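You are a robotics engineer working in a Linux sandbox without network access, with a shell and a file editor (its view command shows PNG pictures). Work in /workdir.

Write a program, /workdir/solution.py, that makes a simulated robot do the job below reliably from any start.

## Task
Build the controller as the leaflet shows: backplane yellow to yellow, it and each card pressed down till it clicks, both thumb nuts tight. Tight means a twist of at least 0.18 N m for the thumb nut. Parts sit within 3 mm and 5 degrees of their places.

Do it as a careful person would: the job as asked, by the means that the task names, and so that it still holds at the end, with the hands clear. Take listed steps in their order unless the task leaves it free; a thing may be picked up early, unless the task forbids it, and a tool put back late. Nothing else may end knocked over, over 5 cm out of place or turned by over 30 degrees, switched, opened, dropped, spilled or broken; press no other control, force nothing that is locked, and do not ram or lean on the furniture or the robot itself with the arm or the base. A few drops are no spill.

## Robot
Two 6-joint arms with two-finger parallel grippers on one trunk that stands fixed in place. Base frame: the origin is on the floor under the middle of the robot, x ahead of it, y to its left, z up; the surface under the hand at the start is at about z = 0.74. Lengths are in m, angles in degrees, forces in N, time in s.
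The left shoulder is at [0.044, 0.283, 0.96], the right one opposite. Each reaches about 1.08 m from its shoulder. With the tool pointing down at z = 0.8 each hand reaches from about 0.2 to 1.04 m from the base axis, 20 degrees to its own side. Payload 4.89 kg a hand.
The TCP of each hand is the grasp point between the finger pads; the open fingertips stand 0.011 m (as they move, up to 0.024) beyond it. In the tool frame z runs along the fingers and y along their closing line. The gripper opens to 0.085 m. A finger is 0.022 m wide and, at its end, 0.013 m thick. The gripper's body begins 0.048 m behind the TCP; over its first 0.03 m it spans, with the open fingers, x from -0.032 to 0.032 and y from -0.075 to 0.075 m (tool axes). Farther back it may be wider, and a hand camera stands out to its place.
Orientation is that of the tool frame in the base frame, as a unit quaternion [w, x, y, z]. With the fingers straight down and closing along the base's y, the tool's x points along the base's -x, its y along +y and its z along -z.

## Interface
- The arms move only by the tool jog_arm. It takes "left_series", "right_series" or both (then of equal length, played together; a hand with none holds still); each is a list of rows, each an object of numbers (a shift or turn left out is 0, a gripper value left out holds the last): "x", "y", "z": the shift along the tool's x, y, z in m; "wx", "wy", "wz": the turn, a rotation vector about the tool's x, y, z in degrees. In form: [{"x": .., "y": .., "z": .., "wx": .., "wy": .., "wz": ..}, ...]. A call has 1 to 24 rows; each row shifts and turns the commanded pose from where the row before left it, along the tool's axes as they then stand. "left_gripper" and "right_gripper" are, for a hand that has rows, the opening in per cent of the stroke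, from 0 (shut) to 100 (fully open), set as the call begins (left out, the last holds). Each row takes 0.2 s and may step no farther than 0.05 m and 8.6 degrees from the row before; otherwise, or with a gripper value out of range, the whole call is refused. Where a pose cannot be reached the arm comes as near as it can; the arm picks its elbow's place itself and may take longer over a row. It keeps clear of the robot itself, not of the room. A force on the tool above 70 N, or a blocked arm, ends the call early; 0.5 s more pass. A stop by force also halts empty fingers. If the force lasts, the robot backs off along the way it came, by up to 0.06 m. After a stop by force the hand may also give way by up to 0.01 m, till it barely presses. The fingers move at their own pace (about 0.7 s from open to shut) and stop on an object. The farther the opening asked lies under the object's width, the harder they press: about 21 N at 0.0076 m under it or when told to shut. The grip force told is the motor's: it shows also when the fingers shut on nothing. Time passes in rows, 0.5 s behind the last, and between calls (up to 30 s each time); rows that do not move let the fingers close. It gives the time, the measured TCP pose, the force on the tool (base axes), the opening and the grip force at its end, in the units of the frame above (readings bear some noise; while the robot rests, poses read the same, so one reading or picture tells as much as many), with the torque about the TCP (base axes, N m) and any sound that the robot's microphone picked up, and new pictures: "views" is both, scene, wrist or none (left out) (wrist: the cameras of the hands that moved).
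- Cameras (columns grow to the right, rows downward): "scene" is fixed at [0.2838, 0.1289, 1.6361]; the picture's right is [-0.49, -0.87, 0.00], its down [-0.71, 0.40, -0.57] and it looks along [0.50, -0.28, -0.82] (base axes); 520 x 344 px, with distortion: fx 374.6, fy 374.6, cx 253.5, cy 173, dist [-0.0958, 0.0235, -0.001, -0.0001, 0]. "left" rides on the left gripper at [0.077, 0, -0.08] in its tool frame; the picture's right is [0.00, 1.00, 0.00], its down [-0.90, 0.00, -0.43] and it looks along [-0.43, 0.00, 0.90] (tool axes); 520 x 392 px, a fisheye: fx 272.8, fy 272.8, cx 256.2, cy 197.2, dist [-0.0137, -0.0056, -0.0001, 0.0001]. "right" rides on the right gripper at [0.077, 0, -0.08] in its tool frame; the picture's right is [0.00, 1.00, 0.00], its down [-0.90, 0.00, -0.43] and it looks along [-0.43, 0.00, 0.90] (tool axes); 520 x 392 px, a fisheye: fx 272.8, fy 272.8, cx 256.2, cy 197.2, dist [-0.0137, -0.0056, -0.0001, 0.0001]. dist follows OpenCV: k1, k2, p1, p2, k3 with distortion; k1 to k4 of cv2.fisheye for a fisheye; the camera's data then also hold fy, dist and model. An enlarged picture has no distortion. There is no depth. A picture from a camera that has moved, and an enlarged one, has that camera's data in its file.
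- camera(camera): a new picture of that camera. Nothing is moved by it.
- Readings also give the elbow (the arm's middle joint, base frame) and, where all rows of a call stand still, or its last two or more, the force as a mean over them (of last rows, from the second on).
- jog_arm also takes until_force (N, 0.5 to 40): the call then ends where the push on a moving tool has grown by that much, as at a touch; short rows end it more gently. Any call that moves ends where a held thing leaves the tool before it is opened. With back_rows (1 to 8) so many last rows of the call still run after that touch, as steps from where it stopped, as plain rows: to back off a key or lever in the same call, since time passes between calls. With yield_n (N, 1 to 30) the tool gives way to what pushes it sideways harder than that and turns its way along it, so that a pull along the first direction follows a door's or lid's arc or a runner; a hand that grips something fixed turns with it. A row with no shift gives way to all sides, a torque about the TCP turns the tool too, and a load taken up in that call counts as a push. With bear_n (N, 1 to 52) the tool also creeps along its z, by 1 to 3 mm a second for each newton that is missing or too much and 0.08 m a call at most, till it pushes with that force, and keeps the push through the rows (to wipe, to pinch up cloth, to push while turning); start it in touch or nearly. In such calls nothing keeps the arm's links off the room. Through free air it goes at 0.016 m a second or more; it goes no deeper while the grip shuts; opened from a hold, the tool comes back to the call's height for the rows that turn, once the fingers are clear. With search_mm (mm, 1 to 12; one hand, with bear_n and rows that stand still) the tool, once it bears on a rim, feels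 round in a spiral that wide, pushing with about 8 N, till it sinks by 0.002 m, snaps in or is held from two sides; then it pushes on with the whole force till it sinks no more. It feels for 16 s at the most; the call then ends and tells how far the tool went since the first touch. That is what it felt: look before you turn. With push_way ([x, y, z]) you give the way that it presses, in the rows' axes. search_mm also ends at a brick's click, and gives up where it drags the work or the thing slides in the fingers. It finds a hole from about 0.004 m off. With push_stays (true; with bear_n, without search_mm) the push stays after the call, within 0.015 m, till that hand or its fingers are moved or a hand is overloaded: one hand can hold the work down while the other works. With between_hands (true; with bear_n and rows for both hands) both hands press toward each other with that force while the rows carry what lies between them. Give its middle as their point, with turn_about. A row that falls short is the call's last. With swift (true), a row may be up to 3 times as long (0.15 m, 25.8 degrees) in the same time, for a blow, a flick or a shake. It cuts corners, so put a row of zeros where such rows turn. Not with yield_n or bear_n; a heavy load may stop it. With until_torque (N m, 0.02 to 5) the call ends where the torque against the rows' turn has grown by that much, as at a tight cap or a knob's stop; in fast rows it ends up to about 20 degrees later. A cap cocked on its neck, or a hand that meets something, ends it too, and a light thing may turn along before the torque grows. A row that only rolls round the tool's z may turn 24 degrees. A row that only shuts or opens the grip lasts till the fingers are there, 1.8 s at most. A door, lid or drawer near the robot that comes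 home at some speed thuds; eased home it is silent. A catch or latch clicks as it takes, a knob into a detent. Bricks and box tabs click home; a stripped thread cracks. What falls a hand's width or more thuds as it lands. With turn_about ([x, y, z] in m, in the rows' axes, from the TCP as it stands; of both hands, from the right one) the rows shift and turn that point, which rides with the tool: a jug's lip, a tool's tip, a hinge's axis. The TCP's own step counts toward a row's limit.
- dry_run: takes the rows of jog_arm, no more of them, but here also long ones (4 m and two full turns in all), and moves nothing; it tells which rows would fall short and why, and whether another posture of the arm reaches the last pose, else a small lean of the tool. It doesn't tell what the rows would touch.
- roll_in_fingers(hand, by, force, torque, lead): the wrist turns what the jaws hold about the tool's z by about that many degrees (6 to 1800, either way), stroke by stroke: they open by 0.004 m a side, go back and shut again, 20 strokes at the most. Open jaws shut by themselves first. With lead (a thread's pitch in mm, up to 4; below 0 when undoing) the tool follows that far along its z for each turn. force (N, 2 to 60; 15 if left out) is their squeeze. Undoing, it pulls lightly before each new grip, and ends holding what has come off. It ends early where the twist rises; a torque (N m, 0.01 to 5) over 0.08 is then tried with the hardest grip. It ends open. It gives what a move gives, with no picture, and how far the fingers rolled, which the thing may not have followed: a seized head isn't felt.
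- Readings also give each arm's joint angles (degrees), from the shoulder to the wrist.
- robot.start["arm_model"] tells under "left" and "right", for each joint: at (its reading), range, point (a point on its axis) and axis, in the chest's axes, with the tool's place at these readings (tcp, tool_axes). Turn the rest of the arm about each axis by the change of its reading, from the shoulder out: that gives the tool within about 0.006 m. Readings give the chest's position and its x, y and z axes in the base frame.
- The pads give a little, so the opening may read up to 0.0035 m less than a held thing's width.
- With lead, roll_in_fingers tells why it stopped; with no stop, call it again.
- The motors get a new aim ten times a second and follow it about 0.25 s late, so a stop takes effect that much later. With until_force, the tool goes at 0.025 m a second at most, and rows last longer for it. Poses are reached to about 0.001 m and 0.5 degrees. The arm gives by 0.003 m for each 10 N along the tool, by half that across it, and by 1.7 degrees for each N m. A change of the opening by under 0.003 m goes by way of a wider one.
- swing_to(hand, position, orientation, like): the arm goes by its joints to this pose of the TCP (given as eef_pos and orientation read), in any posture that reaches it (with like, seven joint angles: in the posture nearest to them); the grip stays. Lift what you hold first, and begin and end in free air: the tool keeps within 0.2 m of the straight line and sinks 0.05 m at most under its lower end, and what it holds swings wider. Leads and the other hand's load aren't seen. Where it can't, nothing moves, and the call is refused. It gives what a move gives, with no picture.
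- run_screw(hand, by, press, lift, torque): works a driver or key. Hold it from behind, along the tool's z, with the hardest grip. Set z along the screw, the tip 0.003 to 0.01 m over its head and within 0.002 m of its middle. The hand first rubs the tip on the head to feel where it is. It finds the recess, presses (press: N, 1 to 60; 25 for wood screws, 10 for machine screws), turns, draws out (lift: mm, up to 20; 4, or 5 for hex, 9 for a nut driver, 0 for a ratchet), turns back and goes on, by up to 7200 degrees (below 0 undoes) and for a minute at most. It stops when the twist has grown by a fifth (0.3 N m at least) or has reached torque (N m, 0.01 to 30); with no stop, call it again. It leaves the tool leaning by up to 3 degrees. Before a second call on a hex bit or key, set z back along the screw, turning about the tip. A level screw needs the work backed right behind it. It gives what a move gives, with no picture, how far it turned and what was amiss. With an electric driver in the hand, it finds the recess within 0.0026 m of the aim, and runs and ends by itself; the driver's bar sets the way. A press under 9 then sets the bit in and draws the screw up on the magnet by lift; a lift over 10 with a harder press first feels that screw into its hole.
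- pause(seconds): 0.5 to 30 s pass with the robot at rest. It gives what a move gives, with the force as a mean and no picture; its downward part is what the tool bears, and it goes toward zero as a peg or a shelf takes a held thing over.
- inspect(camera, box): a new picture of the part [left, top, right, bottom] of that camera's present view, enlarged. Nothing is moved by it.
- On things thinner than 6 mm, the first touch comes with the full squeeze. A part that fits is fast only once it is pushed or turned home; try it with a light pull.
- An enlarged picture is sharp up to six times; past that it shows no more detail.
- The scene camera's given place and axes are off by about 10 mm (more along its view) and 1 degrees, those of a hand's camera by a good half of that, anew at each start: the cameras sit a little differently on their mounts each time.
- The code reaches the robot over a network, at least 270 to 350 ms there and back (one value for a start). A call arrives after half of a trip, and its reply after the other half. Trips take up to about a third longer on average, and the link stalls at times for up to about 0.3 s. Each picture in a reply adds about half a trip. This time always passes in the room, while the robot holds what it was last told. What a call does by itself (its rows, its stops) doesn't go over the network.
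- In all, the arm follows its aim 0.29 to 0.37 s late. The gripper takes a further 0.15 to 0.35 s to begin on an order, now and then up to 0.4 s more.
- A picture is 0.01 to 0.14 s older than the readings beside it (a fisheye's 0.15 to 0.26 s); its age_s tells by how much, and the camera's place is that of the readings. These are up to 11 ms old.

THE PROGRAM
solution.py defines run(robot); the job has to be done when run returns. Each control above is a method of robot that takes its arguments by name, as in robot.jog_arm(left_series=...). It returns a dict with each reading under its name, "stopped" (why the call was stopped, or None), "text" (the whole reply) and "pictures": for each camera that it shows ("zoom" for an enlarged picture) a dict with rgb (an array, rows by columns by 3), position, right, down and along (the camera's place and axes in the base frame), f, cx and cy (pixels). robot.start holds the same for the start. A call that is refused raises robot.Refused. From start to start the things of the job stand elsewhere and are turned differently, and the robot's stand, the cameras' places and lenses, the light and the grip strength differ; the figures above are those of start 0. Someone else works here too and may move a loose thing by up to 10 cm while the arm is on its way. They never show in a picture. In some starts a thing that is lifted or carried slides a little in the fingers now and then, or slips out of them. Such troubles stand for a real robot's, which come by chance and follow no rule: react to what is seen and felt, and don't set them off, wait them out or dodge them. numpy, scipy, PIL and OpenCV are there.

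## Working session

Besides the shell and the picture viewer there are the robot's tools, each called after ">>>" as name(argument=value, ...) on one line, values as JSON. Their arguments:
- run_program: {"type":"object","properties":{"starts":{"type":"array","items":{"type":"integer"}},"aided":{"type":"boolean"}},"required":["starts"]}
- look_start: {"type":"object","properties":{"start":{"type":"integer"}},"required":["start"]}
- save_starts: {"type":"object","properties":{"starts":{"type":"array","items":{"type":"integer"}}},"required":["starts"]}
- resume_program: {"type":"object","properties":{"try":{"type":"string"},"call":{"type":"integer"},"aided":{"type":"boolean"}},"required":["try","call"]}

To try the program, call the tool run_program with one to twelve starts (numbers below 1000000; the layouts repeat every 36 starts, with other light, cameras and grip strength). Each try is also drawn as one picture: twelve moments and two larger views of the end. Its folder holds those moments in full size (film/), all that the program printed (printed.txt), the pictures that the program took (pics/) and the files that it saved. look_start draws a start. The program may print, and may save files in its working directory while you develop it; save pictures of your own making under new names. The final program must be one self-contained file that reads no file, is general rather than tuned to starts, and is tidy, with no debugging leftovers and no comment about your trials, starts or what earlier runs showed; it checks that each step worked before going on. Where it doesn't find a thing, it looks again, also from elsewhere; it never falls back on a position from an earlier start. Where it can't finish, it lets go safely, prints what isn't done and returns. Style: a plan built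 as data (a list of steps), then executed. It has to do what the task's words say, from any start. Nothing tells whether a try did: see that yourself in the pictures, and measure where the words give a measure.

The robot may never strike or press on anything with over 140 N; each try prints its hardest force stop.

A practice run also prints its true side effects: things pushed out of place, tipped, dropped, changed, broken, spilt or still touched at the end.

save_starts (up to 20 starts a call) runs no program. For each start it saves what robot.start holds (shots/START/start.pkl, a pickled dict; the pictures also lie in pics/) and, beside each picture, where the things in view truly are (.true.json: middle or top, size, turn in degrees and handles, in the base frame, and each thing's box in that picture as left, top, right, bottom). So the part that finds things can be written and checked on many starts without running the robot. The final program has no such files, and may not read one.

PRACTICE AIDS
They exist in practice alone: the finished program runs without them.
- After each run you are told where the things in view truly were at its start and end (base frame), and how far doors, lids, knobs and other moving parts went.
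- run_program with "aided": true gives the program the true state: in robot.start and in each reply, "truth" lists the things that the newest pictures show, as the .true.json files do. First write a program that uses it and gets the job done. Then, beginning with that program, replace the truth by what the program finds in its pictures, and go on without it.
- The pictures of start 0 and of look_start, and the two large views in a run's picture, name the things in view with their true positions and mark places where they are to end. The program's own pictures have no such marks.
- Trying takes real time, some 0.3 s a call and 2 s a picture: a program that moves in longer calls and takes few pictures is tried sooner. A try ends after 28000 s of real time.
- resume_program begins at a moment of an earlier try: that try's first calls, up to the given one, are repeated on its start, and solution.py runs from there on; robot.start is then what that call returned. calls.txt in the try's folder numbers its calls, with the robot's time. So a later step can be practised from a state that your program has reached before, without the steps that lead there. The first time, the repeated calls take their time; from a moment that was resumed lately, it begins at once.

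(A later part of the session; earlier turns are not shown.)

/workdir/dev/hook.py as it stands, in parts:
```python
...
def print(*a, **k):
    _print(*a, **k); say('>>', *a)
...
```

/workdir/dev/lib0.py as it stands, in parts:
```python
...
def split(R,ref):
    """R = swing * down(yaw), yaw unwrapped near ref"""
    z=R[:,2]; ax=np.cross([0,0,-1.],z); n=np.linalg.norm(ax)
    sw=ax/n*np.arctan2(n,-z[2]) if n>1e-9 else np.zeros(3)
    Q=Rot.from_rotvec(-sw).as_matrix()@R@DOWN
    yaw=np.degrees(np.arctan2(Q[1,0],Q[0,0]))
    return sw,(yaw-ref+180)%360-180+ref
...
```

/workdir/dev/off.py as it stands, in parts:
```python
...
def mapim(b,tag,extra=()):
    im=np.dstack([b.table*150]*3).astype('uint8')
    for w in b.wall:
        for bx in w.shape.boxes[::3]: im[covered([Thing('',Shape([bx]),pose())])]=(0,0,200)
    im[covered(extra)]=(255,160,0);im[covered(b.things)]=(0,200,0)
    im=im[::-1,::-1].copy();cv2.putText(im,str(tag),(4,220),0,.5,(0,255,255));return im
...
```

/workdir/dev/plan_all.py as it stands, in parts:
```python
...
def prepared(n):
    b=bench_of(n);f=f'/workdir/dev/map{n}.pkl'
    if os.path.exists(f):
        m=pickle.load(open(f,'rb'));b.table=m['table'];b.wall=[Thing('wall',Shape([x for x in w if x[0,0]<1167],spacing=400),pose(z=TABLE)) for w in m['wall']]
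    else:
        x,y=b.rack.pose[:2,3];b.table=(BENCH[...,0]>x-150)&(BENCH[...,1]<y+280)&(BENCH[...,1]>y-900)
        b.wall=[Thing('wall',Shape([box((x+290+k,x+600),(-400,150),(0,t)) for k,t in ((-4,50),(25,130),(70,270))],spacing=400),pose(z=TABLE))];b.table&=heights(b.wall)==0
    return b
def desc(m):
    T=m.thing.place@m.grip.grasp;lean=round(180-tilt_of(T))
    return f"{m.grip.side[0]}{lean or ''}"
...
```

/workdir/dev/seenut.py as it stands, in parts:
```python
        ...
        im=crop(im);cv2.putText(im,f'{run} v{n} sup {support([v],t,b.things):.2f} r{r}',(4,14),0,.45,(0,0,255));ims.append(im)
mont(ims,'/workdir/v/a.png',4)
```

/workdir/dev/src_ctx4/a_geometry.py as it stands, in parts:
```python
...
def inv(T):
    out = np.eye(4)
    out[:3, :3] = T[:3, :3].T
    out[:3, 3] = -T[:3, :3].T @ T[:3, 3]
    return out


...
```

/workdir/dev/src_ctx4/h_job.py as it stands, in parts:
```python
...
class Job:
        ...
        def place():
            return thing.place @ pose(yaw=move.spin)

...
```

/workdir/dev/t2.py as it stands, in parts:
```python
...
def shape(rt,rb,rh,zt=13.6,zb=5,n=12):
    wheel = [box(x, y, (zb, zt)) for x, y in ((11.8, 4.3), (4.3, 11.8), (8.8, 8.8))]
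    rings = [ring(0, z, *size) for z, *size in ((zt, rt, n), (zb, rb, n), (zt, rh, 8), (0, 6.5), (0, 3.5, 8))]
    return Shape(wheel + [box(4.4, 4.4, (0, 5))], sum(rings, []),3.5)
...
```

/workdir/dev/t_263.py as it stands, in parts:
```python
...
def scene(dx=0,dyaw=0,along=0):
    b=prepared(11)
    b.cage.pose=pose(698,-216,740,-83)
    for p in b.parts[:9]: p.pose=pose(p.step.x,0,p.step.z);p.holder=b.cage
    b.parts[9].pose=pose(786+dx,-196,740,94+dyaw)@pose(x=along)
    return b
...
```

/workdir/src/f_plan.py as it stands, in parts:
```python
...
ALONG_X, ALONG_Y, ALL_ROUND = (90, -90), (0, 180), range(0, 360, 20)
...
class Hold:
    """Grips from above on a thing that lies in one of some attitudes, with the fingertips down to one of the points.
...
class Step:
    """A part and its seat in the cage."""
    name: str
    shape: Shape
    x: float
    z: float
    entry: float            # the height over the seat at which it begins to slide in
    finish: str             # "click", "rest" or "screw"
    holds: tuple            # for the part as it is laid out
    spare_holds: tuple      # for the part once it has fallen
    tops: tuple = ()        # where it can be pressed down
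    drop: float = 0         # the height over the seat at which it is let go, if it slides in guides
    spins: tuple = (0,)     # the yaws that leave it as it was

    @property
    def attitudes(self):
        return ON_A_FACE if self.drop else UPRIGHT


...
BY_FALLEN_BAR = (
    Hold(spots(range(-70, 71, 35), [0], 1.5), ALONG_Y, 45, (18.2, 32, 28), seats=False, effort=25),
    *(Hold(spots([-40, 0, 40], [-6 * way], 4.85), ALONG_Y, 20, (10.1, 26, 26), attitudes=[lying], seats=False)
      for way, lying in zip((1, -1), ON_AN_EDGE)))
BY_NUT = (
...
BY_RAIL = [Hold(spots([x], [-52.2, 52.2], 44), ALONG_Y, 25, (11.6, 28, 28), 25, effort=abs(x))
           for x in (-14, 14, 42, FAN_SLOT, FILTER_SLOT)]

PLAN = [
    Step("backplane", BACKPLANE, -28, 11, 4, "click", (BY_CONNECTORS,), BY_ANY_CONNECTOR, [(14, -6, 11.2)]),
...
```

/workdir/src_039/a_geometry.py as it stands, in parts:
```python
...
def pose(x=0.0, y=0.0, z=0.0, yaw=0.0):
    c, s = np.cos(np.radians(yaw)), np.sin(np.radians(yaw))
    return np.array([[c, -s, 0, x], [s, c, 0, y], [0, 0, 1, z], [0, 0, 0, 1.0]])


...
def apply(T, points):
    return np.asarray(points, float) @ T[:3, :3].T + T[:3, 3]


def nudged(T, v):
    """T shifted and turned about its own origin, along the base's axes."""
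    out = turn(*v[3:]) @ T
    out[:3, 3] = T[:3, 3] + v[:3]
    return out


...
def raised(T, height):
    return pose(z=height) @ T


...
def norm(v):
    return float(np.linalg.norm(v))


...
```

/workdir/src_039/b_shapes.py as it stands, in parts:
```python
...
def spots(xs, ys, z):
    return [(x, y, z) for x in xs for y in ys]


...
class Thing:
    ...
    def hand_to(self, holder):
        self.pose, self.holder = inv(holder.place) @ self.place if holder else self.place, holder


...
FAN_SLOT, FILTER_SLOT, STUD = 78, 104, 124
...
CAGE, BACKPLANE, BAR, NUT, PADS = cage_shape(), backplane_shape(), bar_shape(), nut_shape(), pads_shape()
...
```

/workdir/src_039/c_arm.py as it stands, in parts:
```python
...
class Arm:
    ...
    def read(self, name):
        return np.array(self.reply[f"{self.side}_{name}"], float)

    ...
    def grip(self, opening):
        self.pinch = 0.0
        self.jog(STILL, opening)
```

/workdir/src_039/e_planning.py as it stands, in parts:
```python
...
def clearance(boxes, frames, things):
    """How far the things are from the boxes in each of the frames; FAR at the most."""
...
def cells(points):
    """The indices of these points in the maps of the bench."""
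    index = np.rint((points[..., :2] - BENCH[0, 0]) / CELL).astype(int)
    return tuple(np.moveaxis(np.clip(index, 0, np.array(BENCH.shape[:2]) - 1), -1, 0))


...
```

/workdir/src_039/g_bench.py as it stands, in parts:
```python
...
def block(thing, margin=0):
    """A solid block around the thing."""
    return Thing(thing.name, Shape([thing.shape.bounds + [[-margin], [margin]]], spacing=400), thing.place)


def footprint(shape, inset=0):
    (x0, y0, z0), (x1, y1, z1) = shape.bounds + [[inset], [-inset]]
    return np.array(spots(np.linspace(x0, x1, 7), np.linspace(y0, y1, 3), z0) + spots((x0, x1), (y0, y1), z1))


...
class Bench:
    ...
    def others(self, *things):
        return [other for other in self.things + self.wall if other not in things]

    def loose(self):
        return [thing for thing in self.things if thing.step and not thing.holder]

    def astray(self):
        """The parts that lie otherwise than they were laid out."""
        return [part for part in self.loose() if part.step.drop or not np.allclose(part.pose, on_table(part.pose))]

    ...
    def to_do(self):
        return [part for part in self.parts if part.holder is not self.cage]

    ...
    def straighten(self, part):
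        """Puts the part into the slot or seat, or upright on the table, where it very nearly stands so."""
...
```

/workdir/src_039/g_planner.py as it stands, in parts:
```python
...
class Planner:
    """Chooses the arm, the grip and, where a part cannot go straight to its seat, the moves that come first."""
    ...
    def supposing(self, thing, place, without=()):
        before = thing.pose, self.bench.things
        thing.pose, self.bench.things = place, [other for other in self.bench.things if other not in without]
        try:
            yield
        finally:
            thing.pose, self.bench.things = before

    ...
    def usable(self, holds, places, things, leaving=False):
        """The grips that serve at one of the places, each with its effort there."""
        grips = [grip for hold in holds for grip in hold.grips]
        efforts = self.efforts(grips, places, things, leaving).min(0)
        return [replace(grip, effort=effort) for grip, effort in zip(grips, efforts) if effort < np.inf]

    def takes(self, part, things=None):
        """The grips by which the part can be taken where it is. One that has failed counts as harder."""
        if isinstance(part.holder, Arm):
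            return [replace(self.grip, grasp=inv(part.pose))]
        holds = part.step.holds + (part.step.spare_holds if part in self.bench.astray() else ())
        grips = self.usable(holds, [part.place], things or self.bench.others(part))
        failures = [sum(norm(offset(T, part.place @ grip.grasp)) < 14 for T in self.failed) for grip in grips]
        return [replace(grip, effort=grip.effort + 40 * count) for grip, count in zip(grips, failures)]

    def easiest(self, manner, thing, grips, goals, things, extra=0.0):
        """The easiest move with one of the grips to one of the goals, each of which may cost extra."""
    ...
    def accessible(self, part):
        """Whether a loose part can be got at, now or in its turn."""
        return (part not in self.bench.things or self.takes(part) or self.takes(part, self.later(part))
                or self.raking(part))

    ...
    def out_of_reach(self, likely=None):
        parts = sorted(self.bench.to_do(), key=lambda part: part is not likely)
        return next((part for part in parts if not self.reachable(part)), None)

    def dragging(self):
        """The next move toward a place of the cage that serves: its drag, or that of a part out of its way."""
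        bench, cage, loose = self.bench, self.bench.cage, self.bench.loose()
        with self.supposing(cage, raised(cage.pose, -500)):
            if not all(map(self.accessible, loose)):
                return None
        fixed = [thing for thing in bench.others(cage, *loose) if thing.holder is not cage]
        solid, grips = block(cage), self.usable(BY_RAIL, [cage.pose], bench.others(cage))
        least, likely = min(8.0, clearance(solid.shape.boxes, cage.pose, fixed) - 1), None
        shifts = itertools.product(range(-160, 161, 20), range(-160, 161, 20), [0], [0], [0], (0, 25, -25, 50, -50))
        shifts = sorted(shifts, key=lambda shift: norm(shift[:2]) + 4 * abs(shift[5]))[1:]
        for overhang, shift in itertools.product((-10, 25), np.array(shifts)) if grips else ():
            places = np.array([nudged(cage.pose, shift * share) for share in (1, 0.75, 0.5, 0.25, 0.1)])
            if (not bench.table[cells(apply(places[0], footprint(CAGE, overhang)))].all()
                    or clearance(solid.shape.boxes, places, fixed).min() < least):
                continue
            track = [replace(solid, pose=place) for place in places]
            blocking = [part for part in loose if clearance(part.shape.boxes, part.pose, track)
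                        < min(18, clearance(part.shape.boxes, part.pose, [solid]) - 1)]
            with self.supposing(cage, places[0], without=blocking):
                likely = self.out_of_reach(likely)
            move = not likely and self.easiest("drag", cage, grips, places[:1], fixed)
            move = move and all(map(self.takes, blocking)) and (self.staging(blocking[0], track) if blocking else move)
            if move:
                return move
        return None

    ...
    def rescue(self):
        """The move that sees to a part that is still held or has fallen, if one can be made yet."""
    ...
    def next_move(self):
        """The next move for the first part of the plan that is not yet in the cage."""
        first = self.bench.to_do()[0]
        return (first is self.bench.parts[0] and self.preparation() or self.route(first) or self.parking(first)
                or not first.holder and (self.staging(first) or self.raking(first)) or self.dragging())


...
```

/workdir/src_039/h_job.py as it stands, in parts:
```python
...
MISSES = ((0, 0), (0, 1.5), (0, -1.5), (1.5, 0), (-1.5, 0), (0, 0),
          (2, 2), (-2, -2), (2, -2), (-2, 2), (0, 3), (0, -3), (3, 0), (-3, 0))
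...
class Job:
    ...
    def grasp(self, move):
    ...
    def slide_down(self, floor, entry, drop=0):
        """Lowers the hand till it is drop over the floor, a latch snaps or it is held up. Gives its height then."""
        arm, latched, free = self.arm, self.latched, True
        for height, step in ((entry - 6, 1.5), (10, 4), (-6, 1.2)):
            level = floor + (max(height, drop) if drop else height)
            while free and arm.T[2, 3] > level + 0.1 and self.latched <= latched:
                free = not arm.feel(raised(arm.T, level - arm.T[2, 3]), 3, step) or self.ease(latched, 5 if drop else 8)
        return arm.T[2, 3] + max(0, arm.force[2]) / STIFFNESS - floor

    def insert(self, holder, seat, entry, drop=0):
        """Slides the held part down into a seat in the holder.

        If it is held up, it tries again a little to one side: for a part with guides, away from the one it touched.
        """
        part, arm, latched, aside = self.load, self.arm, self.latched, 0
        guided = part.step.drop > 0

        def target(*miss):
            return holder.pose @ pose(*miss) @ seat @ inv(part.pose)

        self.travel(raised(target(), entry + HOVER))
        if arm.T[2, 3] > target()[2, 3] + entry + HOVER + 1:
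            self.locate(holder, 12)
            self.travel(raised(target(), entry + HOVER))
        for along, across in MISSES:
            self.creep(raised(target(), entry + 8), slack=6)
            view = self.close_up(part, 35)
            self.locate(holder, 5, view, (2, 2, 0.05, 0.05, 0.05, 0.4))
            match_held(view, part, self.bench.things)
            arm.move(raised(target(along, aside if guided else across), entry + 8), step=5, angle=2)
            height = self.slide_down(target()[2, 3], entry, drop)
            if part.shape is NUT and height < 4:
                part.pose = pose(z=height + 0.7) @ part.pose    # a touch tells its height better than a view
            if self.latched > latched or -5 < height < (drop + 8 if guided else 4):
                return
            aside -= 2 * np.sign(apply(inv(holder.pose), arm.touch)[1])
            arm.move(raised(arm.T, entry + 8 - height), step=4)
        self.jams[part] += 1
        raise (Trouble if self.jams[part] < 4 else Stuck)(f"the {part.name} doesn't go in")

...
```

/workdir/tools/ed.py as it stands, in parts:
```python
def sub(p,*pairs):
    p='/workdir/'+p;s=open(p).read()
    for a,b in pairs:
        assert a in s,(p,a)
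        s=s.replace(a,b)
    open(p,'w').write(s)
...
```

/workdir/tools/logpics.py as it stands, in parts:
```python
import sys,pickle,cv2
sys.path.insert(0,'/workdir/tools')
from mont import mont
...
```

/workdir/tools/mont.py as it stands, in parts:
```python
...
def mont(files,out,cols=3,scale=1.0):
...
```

```bash
cd /workdir && cat > /tmp/e6.py <<'EOF'
import sys; sys.path.insert(0,'/workdir/tools')
from ed import sub
sub('src/h_job.py',
("""        for height, step in ((entry - 6, 1.5), (10, 4), (-6, 1.2)):
            level = floor + (max(height, drop) if drop else height)
            while free and""","""        for (height, step), _ in itertools.product(((entry - 6, 1.5), (10, 4), (-6, 1.2)), range(3)):
            level = floor + (max(height, drop) if drop else height)
            if free and"""),
("""        If it is held up, it tries again a little to one side: for a part with guides, away from the one it touched.
""","""        If it is held up, it tries again a little to one side: for a part with guides, away from the one it touched.
        The backplane may rest on the low rim of its tray, so at first only its click counts.
"""),
("        for along, across in MISSES:\n","        for attempt, (along, across) in enumerate(MISSES):\n"),
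("""            if self.latched > latched or -5 < height < (drop + 8 if guided else 4):
""","""            deep = -5 < height < (drop + 8 if guided else 4)
            if self.latched > latched or deep and (part.shape is not BACKPLANE or attempt > 4):
"""),
)
sub('src/f_plan.py',
("""           for x in (-14, 14, 42, FAN_SLOT, FILTER_SLOT)]
""","""           for x in (-14, 14, 42, FAN_SLOT, FILTER_SLOT)]
BY_POST = [Hold(spots((-STUD - 2, STUD + 2), [0], 83), ALONG_Y, 25, (21.7, 36, 36), 25)]
"""))
sub('src/g_planner.py',
("""    def dragging(self):
""","""    def cage_shifts(self):
        \"\"\"The grips on the cage, and the shifts that they allow, the least first. By a post it goes only lengthwise.\"\"\"
        cage, things = self.bench.cage, self.bench.others(self.bench.cage)
        grips = self.usable(BY_RAIL, [cage.pose], things)
        shifts = itertools.product(range(-160, 161, 20), range(-160, 161, 20), [0], [0], [0], (0, 25, -25, 50, -50))
        if not grips:
            grips = self.usable(BY_POST, [cage.pose], things)
            shifts = [np.r_[far * cage.pose[:3, 0], 0, 0, 0] for far in range(-220, 221, 20)]
        return grips, np.array(sorted(shifts, key=lambda shift: norm(shift[:2]) + 4 * abs(shift[5]))[1:])

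    def dragging(self):
"""),
("""        solid, grips = block(cage), self.usable(BY_RAIL, [cage.pose], bench.others(cage))
""","""        solid, (grips, shifts) = block(cage), self.cage_shifts()
"""),
("""        shifts = itertools.product(range(-160, 161, 20), range(-160, 161, 20), [0], [0], [0], (0, 25, -25, 50, -50))
        shifts = sorted(shifts, key=lambda shift: norm(shift[:2]) + 4 * abs(shift[5]))[1:]
        for overhang, shift in itertools.product((-10, 25), np.array(shifts)) if grips else ():
""","""        for overhang, shift in itertools.product((-10, 25), shifts) if grips else ():
"""))
EOF
python3 /tmp/e6.py; cat > dev/t_263b.py <<'EOF'
exec(open('/workdir/dev/t_263.py').read().rsplit("if __name__",1)[0])
def play(b,tag):
    p=Planner(b);out=[];t0=time.time()
    for k in range(7):
        if not b.to_do(): break
        m=p.rescue() or p.next_move()
        if not m: out.append('NONE');break
        t=m.thing;old=t.place.copy();pl=((m.goal-old)@m.grip.grasp)[:2,3]
        out.append(f"{m.manner} {t.name.split()[-1]} {desc(m)} e{m.grip.effort:.0f}"+(f" {(m.goal-old)[:2,3].round()} at {m.grip.grasp[:3,3].round()}" if m.manner=='drag' else ''))
        t.pose,t.holder=m.goal.copy(),None
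        if m.manner=='install': t.hand_to(b.cage)
        if m.manner=='rake': t.pose=pose(*pl*(1-5/norm(pl)))@old
    print(tag,' | '.join(out),f'{time.time()-t0:.0f}s',flush=True)
for dx,dy,al in ((0,0,0),(-12,3,0),(-12,3,40),(-12,3,-40),(-165,3,0)):
    play(scene(dx,dy,al),(dx,dy,al))
rng=np.random.default_rng(0)
for n in (0,2,6,9,12,13,14,15,16,22,30):
    b=prepared(n);p=Planner(b)
    while True:
        m=p.rescue() or p.next_move()
        if m.manner=='install' and m.thing is b.parts[9]: break
        t=m.thing;old=t.place.copy();pl=((m.goal-old)@m.grip.grasp)[:2,3];t.pose,t.holder=m.goal.copy(),None
        if m.manner=='install': t.hand_to(b.cage)
        if m.manner=='rake': t.pose=pose(*pl*(1-5/norm(pl)))@old
        if m.manner=='park': b.straighten(t)
    bar=b.parts[9];side=np.sign((inv(b.cage.pose)@bar.pose)[1,3])
    bar.pose=b.cage.pose@pose(rng.normal(0,25),side*80,0,rng.normal(0,2))
    play(b,n)
EOF
OMP_NUM_THREADS=1 timeout 400 python3 dev/t_263b.py
```

```text
(0, 0, 0) drag cage l e1 [ 10. -79.] at [-126.    0.  107.] | install bar l25 e43 | install nut r e0 | lay nut l e0 | install nut r e0 6s
(-12, 3, 0) drag cage r e1 [ 12. -99.] at [126.   0. 107.] | install bar r e21 | install nut r e0 | lay nut l e0 | install nut r e0 7s
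(-12, 3, 40) drag cage l e1 [  7. -60.] at [-126.    0.  107.] | install bar r e21 | install nut r e0 | lay nut l e0 | install nut r e0 6s
(-12, 3, -40) NONE 6s
(-165, 3, 0) drag cage l e1 [ 10. -79.] at [-126.    0.  107.] | install bar r e21 | install nut r e0 | lay nut l e0 | install nut r e0 6s
0 NONE 6s
2 NONE 3s
6 NONE 4s
9 NONE 6s
12 drag cage r e1 [-4. 80.] at [126.   0. 107.] | install bar r20 e39 | install nut r e4 | install nut r e0 6s
13 NONE 5s
14 drag cage r e1 [ 10. -39.] at [126.   0. 107.] | install bar r15 e38 | install nut r e0 | install nut r e0 6s
15 drag cage r e1 [ 18. -78.] at [126.   0. 107.] | install bar r e29 | install nut r e0 | install nut r e0 5s
16 drag cage r e1 [ 13. -79.] at [126.   0. 107.] | install bar l25 e46 | install nut l e0 | install nut r e0 5s
22 NONE 5s
30 drag cage r e1 [-16. -99.] at [-126.    0.  107.] | install bar r10 e31 | install nut r e0 | lay nut l41 e52 | install nut r e0 5s
```

```bash
cd /workdir && cat > dev/t_263c.py <<'EOF'
src=open('/workdir/dev/t_263b.py').read()
exec(src.split("for dx,dy,al")[0])
ims=[]
def play(b,tag):
    p=Planner(b);cage=b.cage;loose=b.loose();fixed=[t for t in b.others(cage,*loose) if t.holder is not cage];solid=block(cage)
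    grips,shifts=p.cage_shifts();least=min(8.0, clearance(solid.shape.boxes, cage.pose, fixed) - 1);out=[]
    with p.supposing(cage, raised(cage.pose, -500)): acc=[bool(p.accessible(q)) for q in loose]
    for s in sorted(shifts,key=lambda s:s[:3]@cage.pose[:3,0]):
        places = np.array([nudged(cage.pose, s * share) for share in (1, 0.75, 0.5, 0.25, 0.1)])
        if not b.table[cells(apply(places[0], footprint(CAGE, 25)))].all(): out.append('T');continue
        if clearance(solid.shape.boxes, places, fixed).min() < least: out.append('F');continue
        track = [replace(solid, pose=place) for place in places]
        blocking = [part for part in loose if clearance(part.shape.boxes, part.pose, track) < min(18, clearance(part.shape.boxes, part.pose, [solid]) - 1)]
        with p.supposing(cage, places[0], without=blocking): l=p.out_of_reach()
        out.append(l.name[0] if l else 'B'+blocking[0].name[0] if blocking else '+' if p.easiest("drag", cage, grips, places[:1], fixed) else 'g')
    print(tag,acc,len(grips),' '.join(out));ims.append(mapim(b,tag))
play(scene(-12,3,-40),'x')
exec("rng=np.random.default_rng(0)"+src.split("rng=np.random.default_rng(0)")[1])
mont(ims,'/workdir/v/a.png',3)
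EOF
OMP_NUM_THREADS=1 timeout 400 python3 dev/t_263c.py
```

```text
x [True, True, True] 66 F F F F F F F F F F F r r r r r r F F F F F
0 [True, True, True] 70 F F F F F F F F r r r r r r T T T T T T T T
2 [True, True, True] 34 F F F t t t t t r r r T T T T T T T T T T T
6 [True, True, True] 54 F F F F F F F F F F r r r r F F F F F F F F
9 [True, True, True] 50 F F F F F F F F F r r r r r F F F F F F F F
12 [True, True, True] 52 + + + + + + r r r r r r r r + F F F F F F F
13 [True, True, True] 64 F F F F F F F F F F r r r r F F F F F F F F
14 [True, True, True] 54 F F F F F F F F F r r r + F F F F F F F F F
15 [True, True, True] 64 F F F F F F F F F F F r r r + F F F F F F F
16 [True, True, True] 64 F F F F F F F F F F F r r r + F F F F F F F
22 [True, True, True] 62 F F F F F F F F F r r r r F F F F F F F F F
30 [True, True, True] 50 F F F F F F F F F F F r r r r + + + + + + +
```

View /workdir/v/a.png

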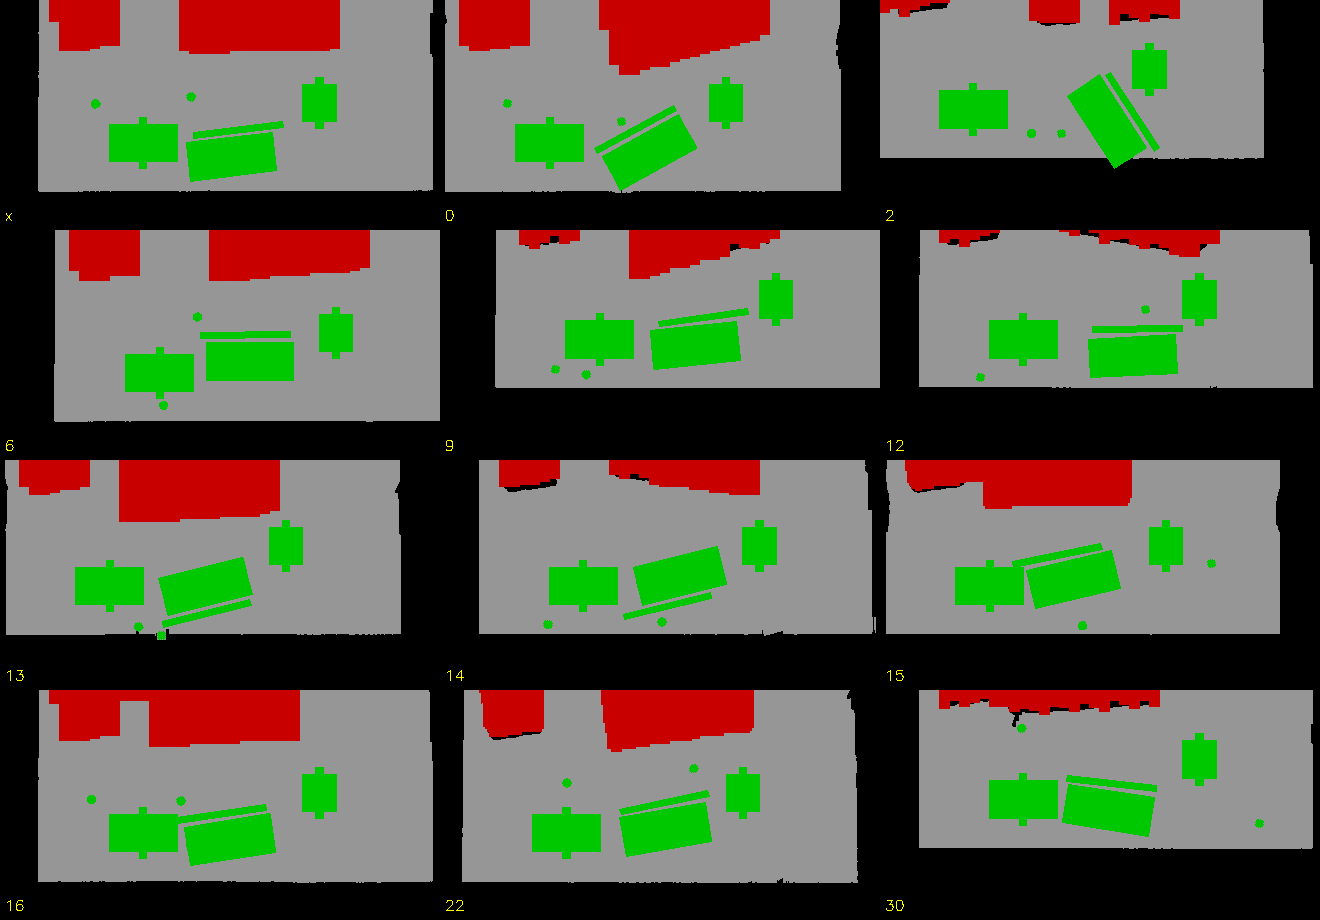

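```bash
cd /workdir && cat > /tmp/e7.py <<'EOF'
import sys; sys.path.insert(0,'/workdir/tools')
from ed import sub
sub('src/f_plan.py',
("""ALONG_Y, 45, (18.2, 32, 28), seats=False, effort=25),
""","""ALONG_Y, 45, (18.2, 32, 28), seats=False, effort=25),
    *(Hold(spots([-x, x], [0], 1), ALONG_Y, 20, (18.2, 28, 28), 25, seats=False, effort=x) for x in (90, 110)),
"""),
("# for the part once it has fallen","# for the part once it has fallen, or when it is hemmed in"))
sub('src/g_planner.py',
("""        holds = part.step.holds + (part.step.spare_holds if part in self.bench.astray() else ())
        grips = self.usable(holds, [part.place], things or self.bench.others(part))
""","""        things = things or self.bench.others(part)
        grips = self.usable(part.step.holds, [part.place], things)
        if part in self.bench.astray() or not grips and part is self.bench.to_do()[0]:
            grips += self.usable(part.step.spare_holds, [part.place], things)
"""),
('''"""The grips on the cage, and the shifts that they allow, the least first. By a post it goes only lengthwise."""''',
 '''"""The grips on the cage and the shifts they allow, the least first. By a post it goes only lengthwise."""'''))
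EOF
python3 /tmp/e7.py; sed -i 's/if m.manner==.drag. else/if m.manner in ("drag","lay") else/' dev/t_263b.py; export OMP_NUM_THREADS=1; (timeout 130 python3 dev/plan_all.py "[2,3,8,10,12,14,21,33]" > /tmp/pa.txt 2>&1 &) ; timeout 130 python3 dev/t_263b.py | cut -c1-210; cat /tmp/pa.txt; grep -h -A14 "== install retaining bar" runs/036_start23[12]/log.txt | grep -E "grip|ease|touch" | cut -c1-150
```

```text
(0, 0, 0) drag cage l e1 [  2. -20.] at [-126.    0.  107.] | lay bar r20 e129 [ -54. -356.] at [115.   0.  26.] | install bar r e12 | install nut r e0 | lay nut l e0 [-197.   31.] at [ 0.  0. 25.] | install nu
(-12, 3, 0) drag cage l e1 [  5. -40.] at [-126.    0.  107.] | lay bar r e111 [102. -50.] at [110.   0.  25.] | install bar r e12 | install nut r e0 | lay nut l e0 [-197.   31.] at [ 0.  0. 25.] | install nut 
(-12, 3, 40) drag cage l e1 [  5. -40.] at [-126.    0.  107.] | lay bar r e26 [107. -90.] at [70.  0. 25.] | install bar r e12 | install nut r e0 | lay nut l e0 [-197.   31.] at [ 0.  0. 25.] | install nut r e
(-12, 3, -40) drag cage l e1 [ 10. -79.] at [-126.    0.  107.] | lay bar r e111 [79.  8.] at [110.   0.  25.] | install bar r e12 | install nut r e0 | lay nut l e0 [-197.   31.] at [ 0.  0. 25.] | install nut 
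(-165, 3, 0) drag cage l e1 [  2. -20.] at [-126.    0.  107.] | lay bar r e111 [ 111. -356.] at [110.   0.  25.] | install bar r e12 | install nut r e0 | lay nut l e0 [-197.   31.] at [ 0.  0. 25.] | install n
0 drag cage l e0 [ 19. -35.] at [126.   0. 107.] | lay bar r5 e117 [   6. -390.] at [111.  -0.  25.] | install bar r e11 | install nut r e1 | install nut l e0 8s
2 [lay bar r [  21. -442.]] [drag cage r [-120.  -80.] turn 50] [lay nut l15 [  15. -241.]] [lay nut l10 [-176. -120.]] r r30 l25 r15 l25 l25 l25 r10 r10 r r r 125s
[315 746s v41]   grip 0 Ft [ 1.   0.3 -2.4] M [-6. -2. -7.] w 18.0
[323 765s v42]   touch 6.5 short F [ 0.4 -0.7 -0.5]
[329 776s v42]   ease True Ft [ 0.6  1.3 -7.9] M [ -4.  -18.3  -1. ] w 18.0
[330 778s v42]   touch 6.4 short F [0.6 0.7 0.6]
[335 786s v42]   ease False Ft [ 0.4  1.7 -8.1] M [-8.6  6.3 -0. ] w 18.0
[336 789s v42]   grip 28 Ft [-0.2  0.2 -0.6] M [-2.2  0.5  1. ] w 28.4
[398 961s v63]   grip 0 Ft [-0.5  0.2  0.2] M [ 1.7 -4.1 -2. ] w 17.9
[406 981s v64]   touch 6.6 short F [0.3 0.  0.5]
[412 992s v64]   ease True Ft [-0.9 -0.8 -6.1] M [ 7.9 -4.8  1.1] w 17.9
[413 994s v64]   touch 6.1 short F [0.6 0.2 1.1]
[419 1004s v64]   ease False Ft [-1.9  0.7 -8.2] M [ 7.1  0.2 -3.9] w 17.9
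[420 1006s v64]   grip 28 Ft [ 0.1  0.  -0.3] M [0. 0. 0.] w 28.5
```

```bash
cd /workdir && cat > /tmp/e8.py <<'EOF'
import sys; sys.path.insert(0,'/workdir/tools')
from ed import sub
s=open('src/g_planner.py').read()
i=s.index("    def cage_shifts");j=s.index("    def dragging")
s=s[:i]+'''    def cage_shifts(self):
        """The grips on the cage and the shifts they allow, the best first. By a post it goes only lengthwise."""
        cage, things = self.bench.cage, self.bench.others(self.bench.cage)
        grips = self.usable(BY_RAIL, [cage.pose], things)
        if not grips:
            pulls = np.outer((120, 100, 140, 80, 160, 60, 200, 40, 20), (1, -1))
            return self.usable(BY_POST, [cage.pose], things), np.outer(pulls, [*cage.pose[:3, 0], 0, 0, 0])
        shifts = itertools.product(range(-160, 161, 20), range(-160, 161, 20), [0], [0], [0], (0, 25, -25, 50, -50))
        return grips, np.array(sorted(shifts, key=lambda shift: norm(shift[:2]) + 4 * abs(shift[5]))[1:])

'''+s[j:]
open('src/g_planner.py','w').write(s)
EOF
python3 /tmp/e8.py; sed -i 's/for n in (0,2,6,9,12,13,14,15,16,22,30)/for n in (6,9,13,22)/' dev/t_263b.py; export OMP_NUM_THREADS=1; (timeout 75 python3 dev/plan_all.py "[3,8,10,14]" > /tmp/pa.txt 2>&1 &) ; timeout 75 python3 dev/t_263b.py | cut -c1-150; cat /tmp/pa.txt; python3 tools/build.py && awk 'length>120' solution.py; diff clean_039.py solution.py
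```

```text
(0, 0, 0) drag cage r e1 [  15. -119.] at [126.   0. 107.] | install bar r e12 | install nut r e0 | lay nut l e0 [-197.   31.] at [ 0.  0. 25.] | inst
(-12, 3, 0) drag cage r e1 [  15. -119.] at [126.   0. 107.] | install bar r e12 | install nut r e0 | lay nut l e0 [-197.   31.] at [ 0.  0. 25.] | in
(-12, 3, 40) drag cage r e1 [  15. -119.] at [126.   0. 107.] | install bar r e12 | install nut r e0 | lay nut l e0 [-197.   31.] at [ 0.  0. 25.] | i
(-12, 3, -40) drag cage r e1 [  15. -119.] at [126.   0. 107.] | lay bar r e26 [ 79. -10.] at [70.  0. 25.] | install bar r e12 | install nut r e0 | l
(-165, 3, 0) drag cage r e1 [  15. -119.] at [126.   0. 107.] | install bar r e12 | install nut r e0 | lay nut l e0 [-197.   31.] at [ 0.  0. 25.] | i
6 drag cage r e1 [  0. -60.] at [126.   0. 107.] | lay bar r e111 [ -68. -368.] at [-110.    0.   25.] | install bar r e11 | install nut r e6 | instal
3 [drag cage r [-20.   0.] turn 0] [lay nut l5 [-219.    8.]] [lay nut l5 [-137. -242.]] r r5 r10 r r r5 r5 r r r r r 21s
8 [lay bar r [ 148. -360.]] [drag cage r [-100.  -40.] turn 0] [lay nut l [ -99. -341.]] r r r20 r r r10 r5 r r r r r 29s
1191c1191
<     spare_holds: tuple      # for the part once it has fallen
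---
>     spare_holds: tuple      # for the part once it has fallen, or when it is hemmed in
1250a1251
>     *(Hold(spots([-x, x], [0], 1), ALONG_Y, 20, (18.2, 28, 28), 25, seats=False, effort=x) for x in (90, 110)),
1266a1268
> BY_POST = [Hold(spots((-STUD - 2, STUD + 2), [0], 83), ALONG_Y, 25, (21.7, 36, 36), 25)]
1547,1548c1549,1552
<         holds = part.step.holds + (part.step.spare_holds if part in self.bench.astray() else ())
<         grips = self.usable(holds, [part.place], things or self.bench.others(part))
---
>         things = things or self.bench.others(part)
>         grips = self.usable(part.step.holds, [part.place], things)
>         if part in self.bench.astray() or not grips and part is self.bench.to_do()[0]:
>             grips += self.usable(part.step.spare_holds, [part.place], things)
1686a1691,1700
>     def cage_shifts(self):
>         """The grips on the cage and the shifts they allow, the best first. By a post it goes only lengthwise."""
>         cage, things = self.bench.cage, self.bench.others(self.bench.cage)
>         grips = self.usable(BY_RAIL, [cage.pose], things)
>         if not grips:
>             pulls = np.outer((120, 100, 140, 80, 160, 60, 200, 40, 20), (1, -1))
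>             return self.usable(BY_POST, [cage.pose], things), np.outer(pulls, [*cage.pose[:3, 0], 0, 0, 0])
>         shifts = itertools.product(range(-160, 161, 20), range(-160, 161, 20), [0], [0], [0], (0, 25, -25, 50, -50))
>         return grips, np.array(sorted(shifts, key=lambda shift: norm(shift[:2]) + 4 * abs(shift[5]))[1:])
> 
1694c1708
<         solid, grips = block(cage), self.usable(BY_RAIL, [cage.pose], bench.others(cage))
---
>         solid, (grips, shifts) = block(cage), self.cage_shifts()
1696,1698c1710
<         shifts = itertools.product(range(-160, 161, 20), range(-160, 161, 20), [0], [0], [0], (0, 25, -25, 50, -50))
<         shifts = sorted(shifts, key=lambda shift: norm(shift[:2]) + 4 * abs(shift[5]))[1:]
<         for overhang, shift in itertools.product((-10, 25), np.array(shifts)) if grips else ():
---
>         for overhang, shift in itertools.product((-10, 25), shifts) if grips else ():
2007c2019
<         for height, step in ((entry - 6, 1.5), (10, 4), (-6, 1.2)):
---
>         for (height, step), _ in itertools.product(((entry - 6, 1.5), (10, 4), (-6, 1.2)), range(3)):
2009c2021
<             while free and arm.T[2, 3] > level + 0.1 and self.latched <= latched:
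---
>             if free and arm.T[2, 3] > level + 0.1 and self.latched <= latched:
2016a2029
>         The backplane may rest on the low rim of its tray, so at first only its click counts.
2028c2041
<         for along, across in MISSES:
---
>         for attempt, (along, across) in enumerate(MISSES):
2037c2050,2051
<             if self.latched > latched or -5 < height < (drop + 8 if guided else 4):
---
>             deep = -5 < height < (drop + 8 if guided else 4)
>             if self.latched > latched or deep and (part.shape is not BACKPLANE or attempt > 4):
```

```bash
cd /workdir && pkill -f plan_all; pkill -f t_263; cp solution.py clean_040.py; rm -rf src_040; cp -r src src_040; python3 -c "
import sys;sys.path.insert(0,'/workdir');import solution;print('ok')"
```

```text
ok
```

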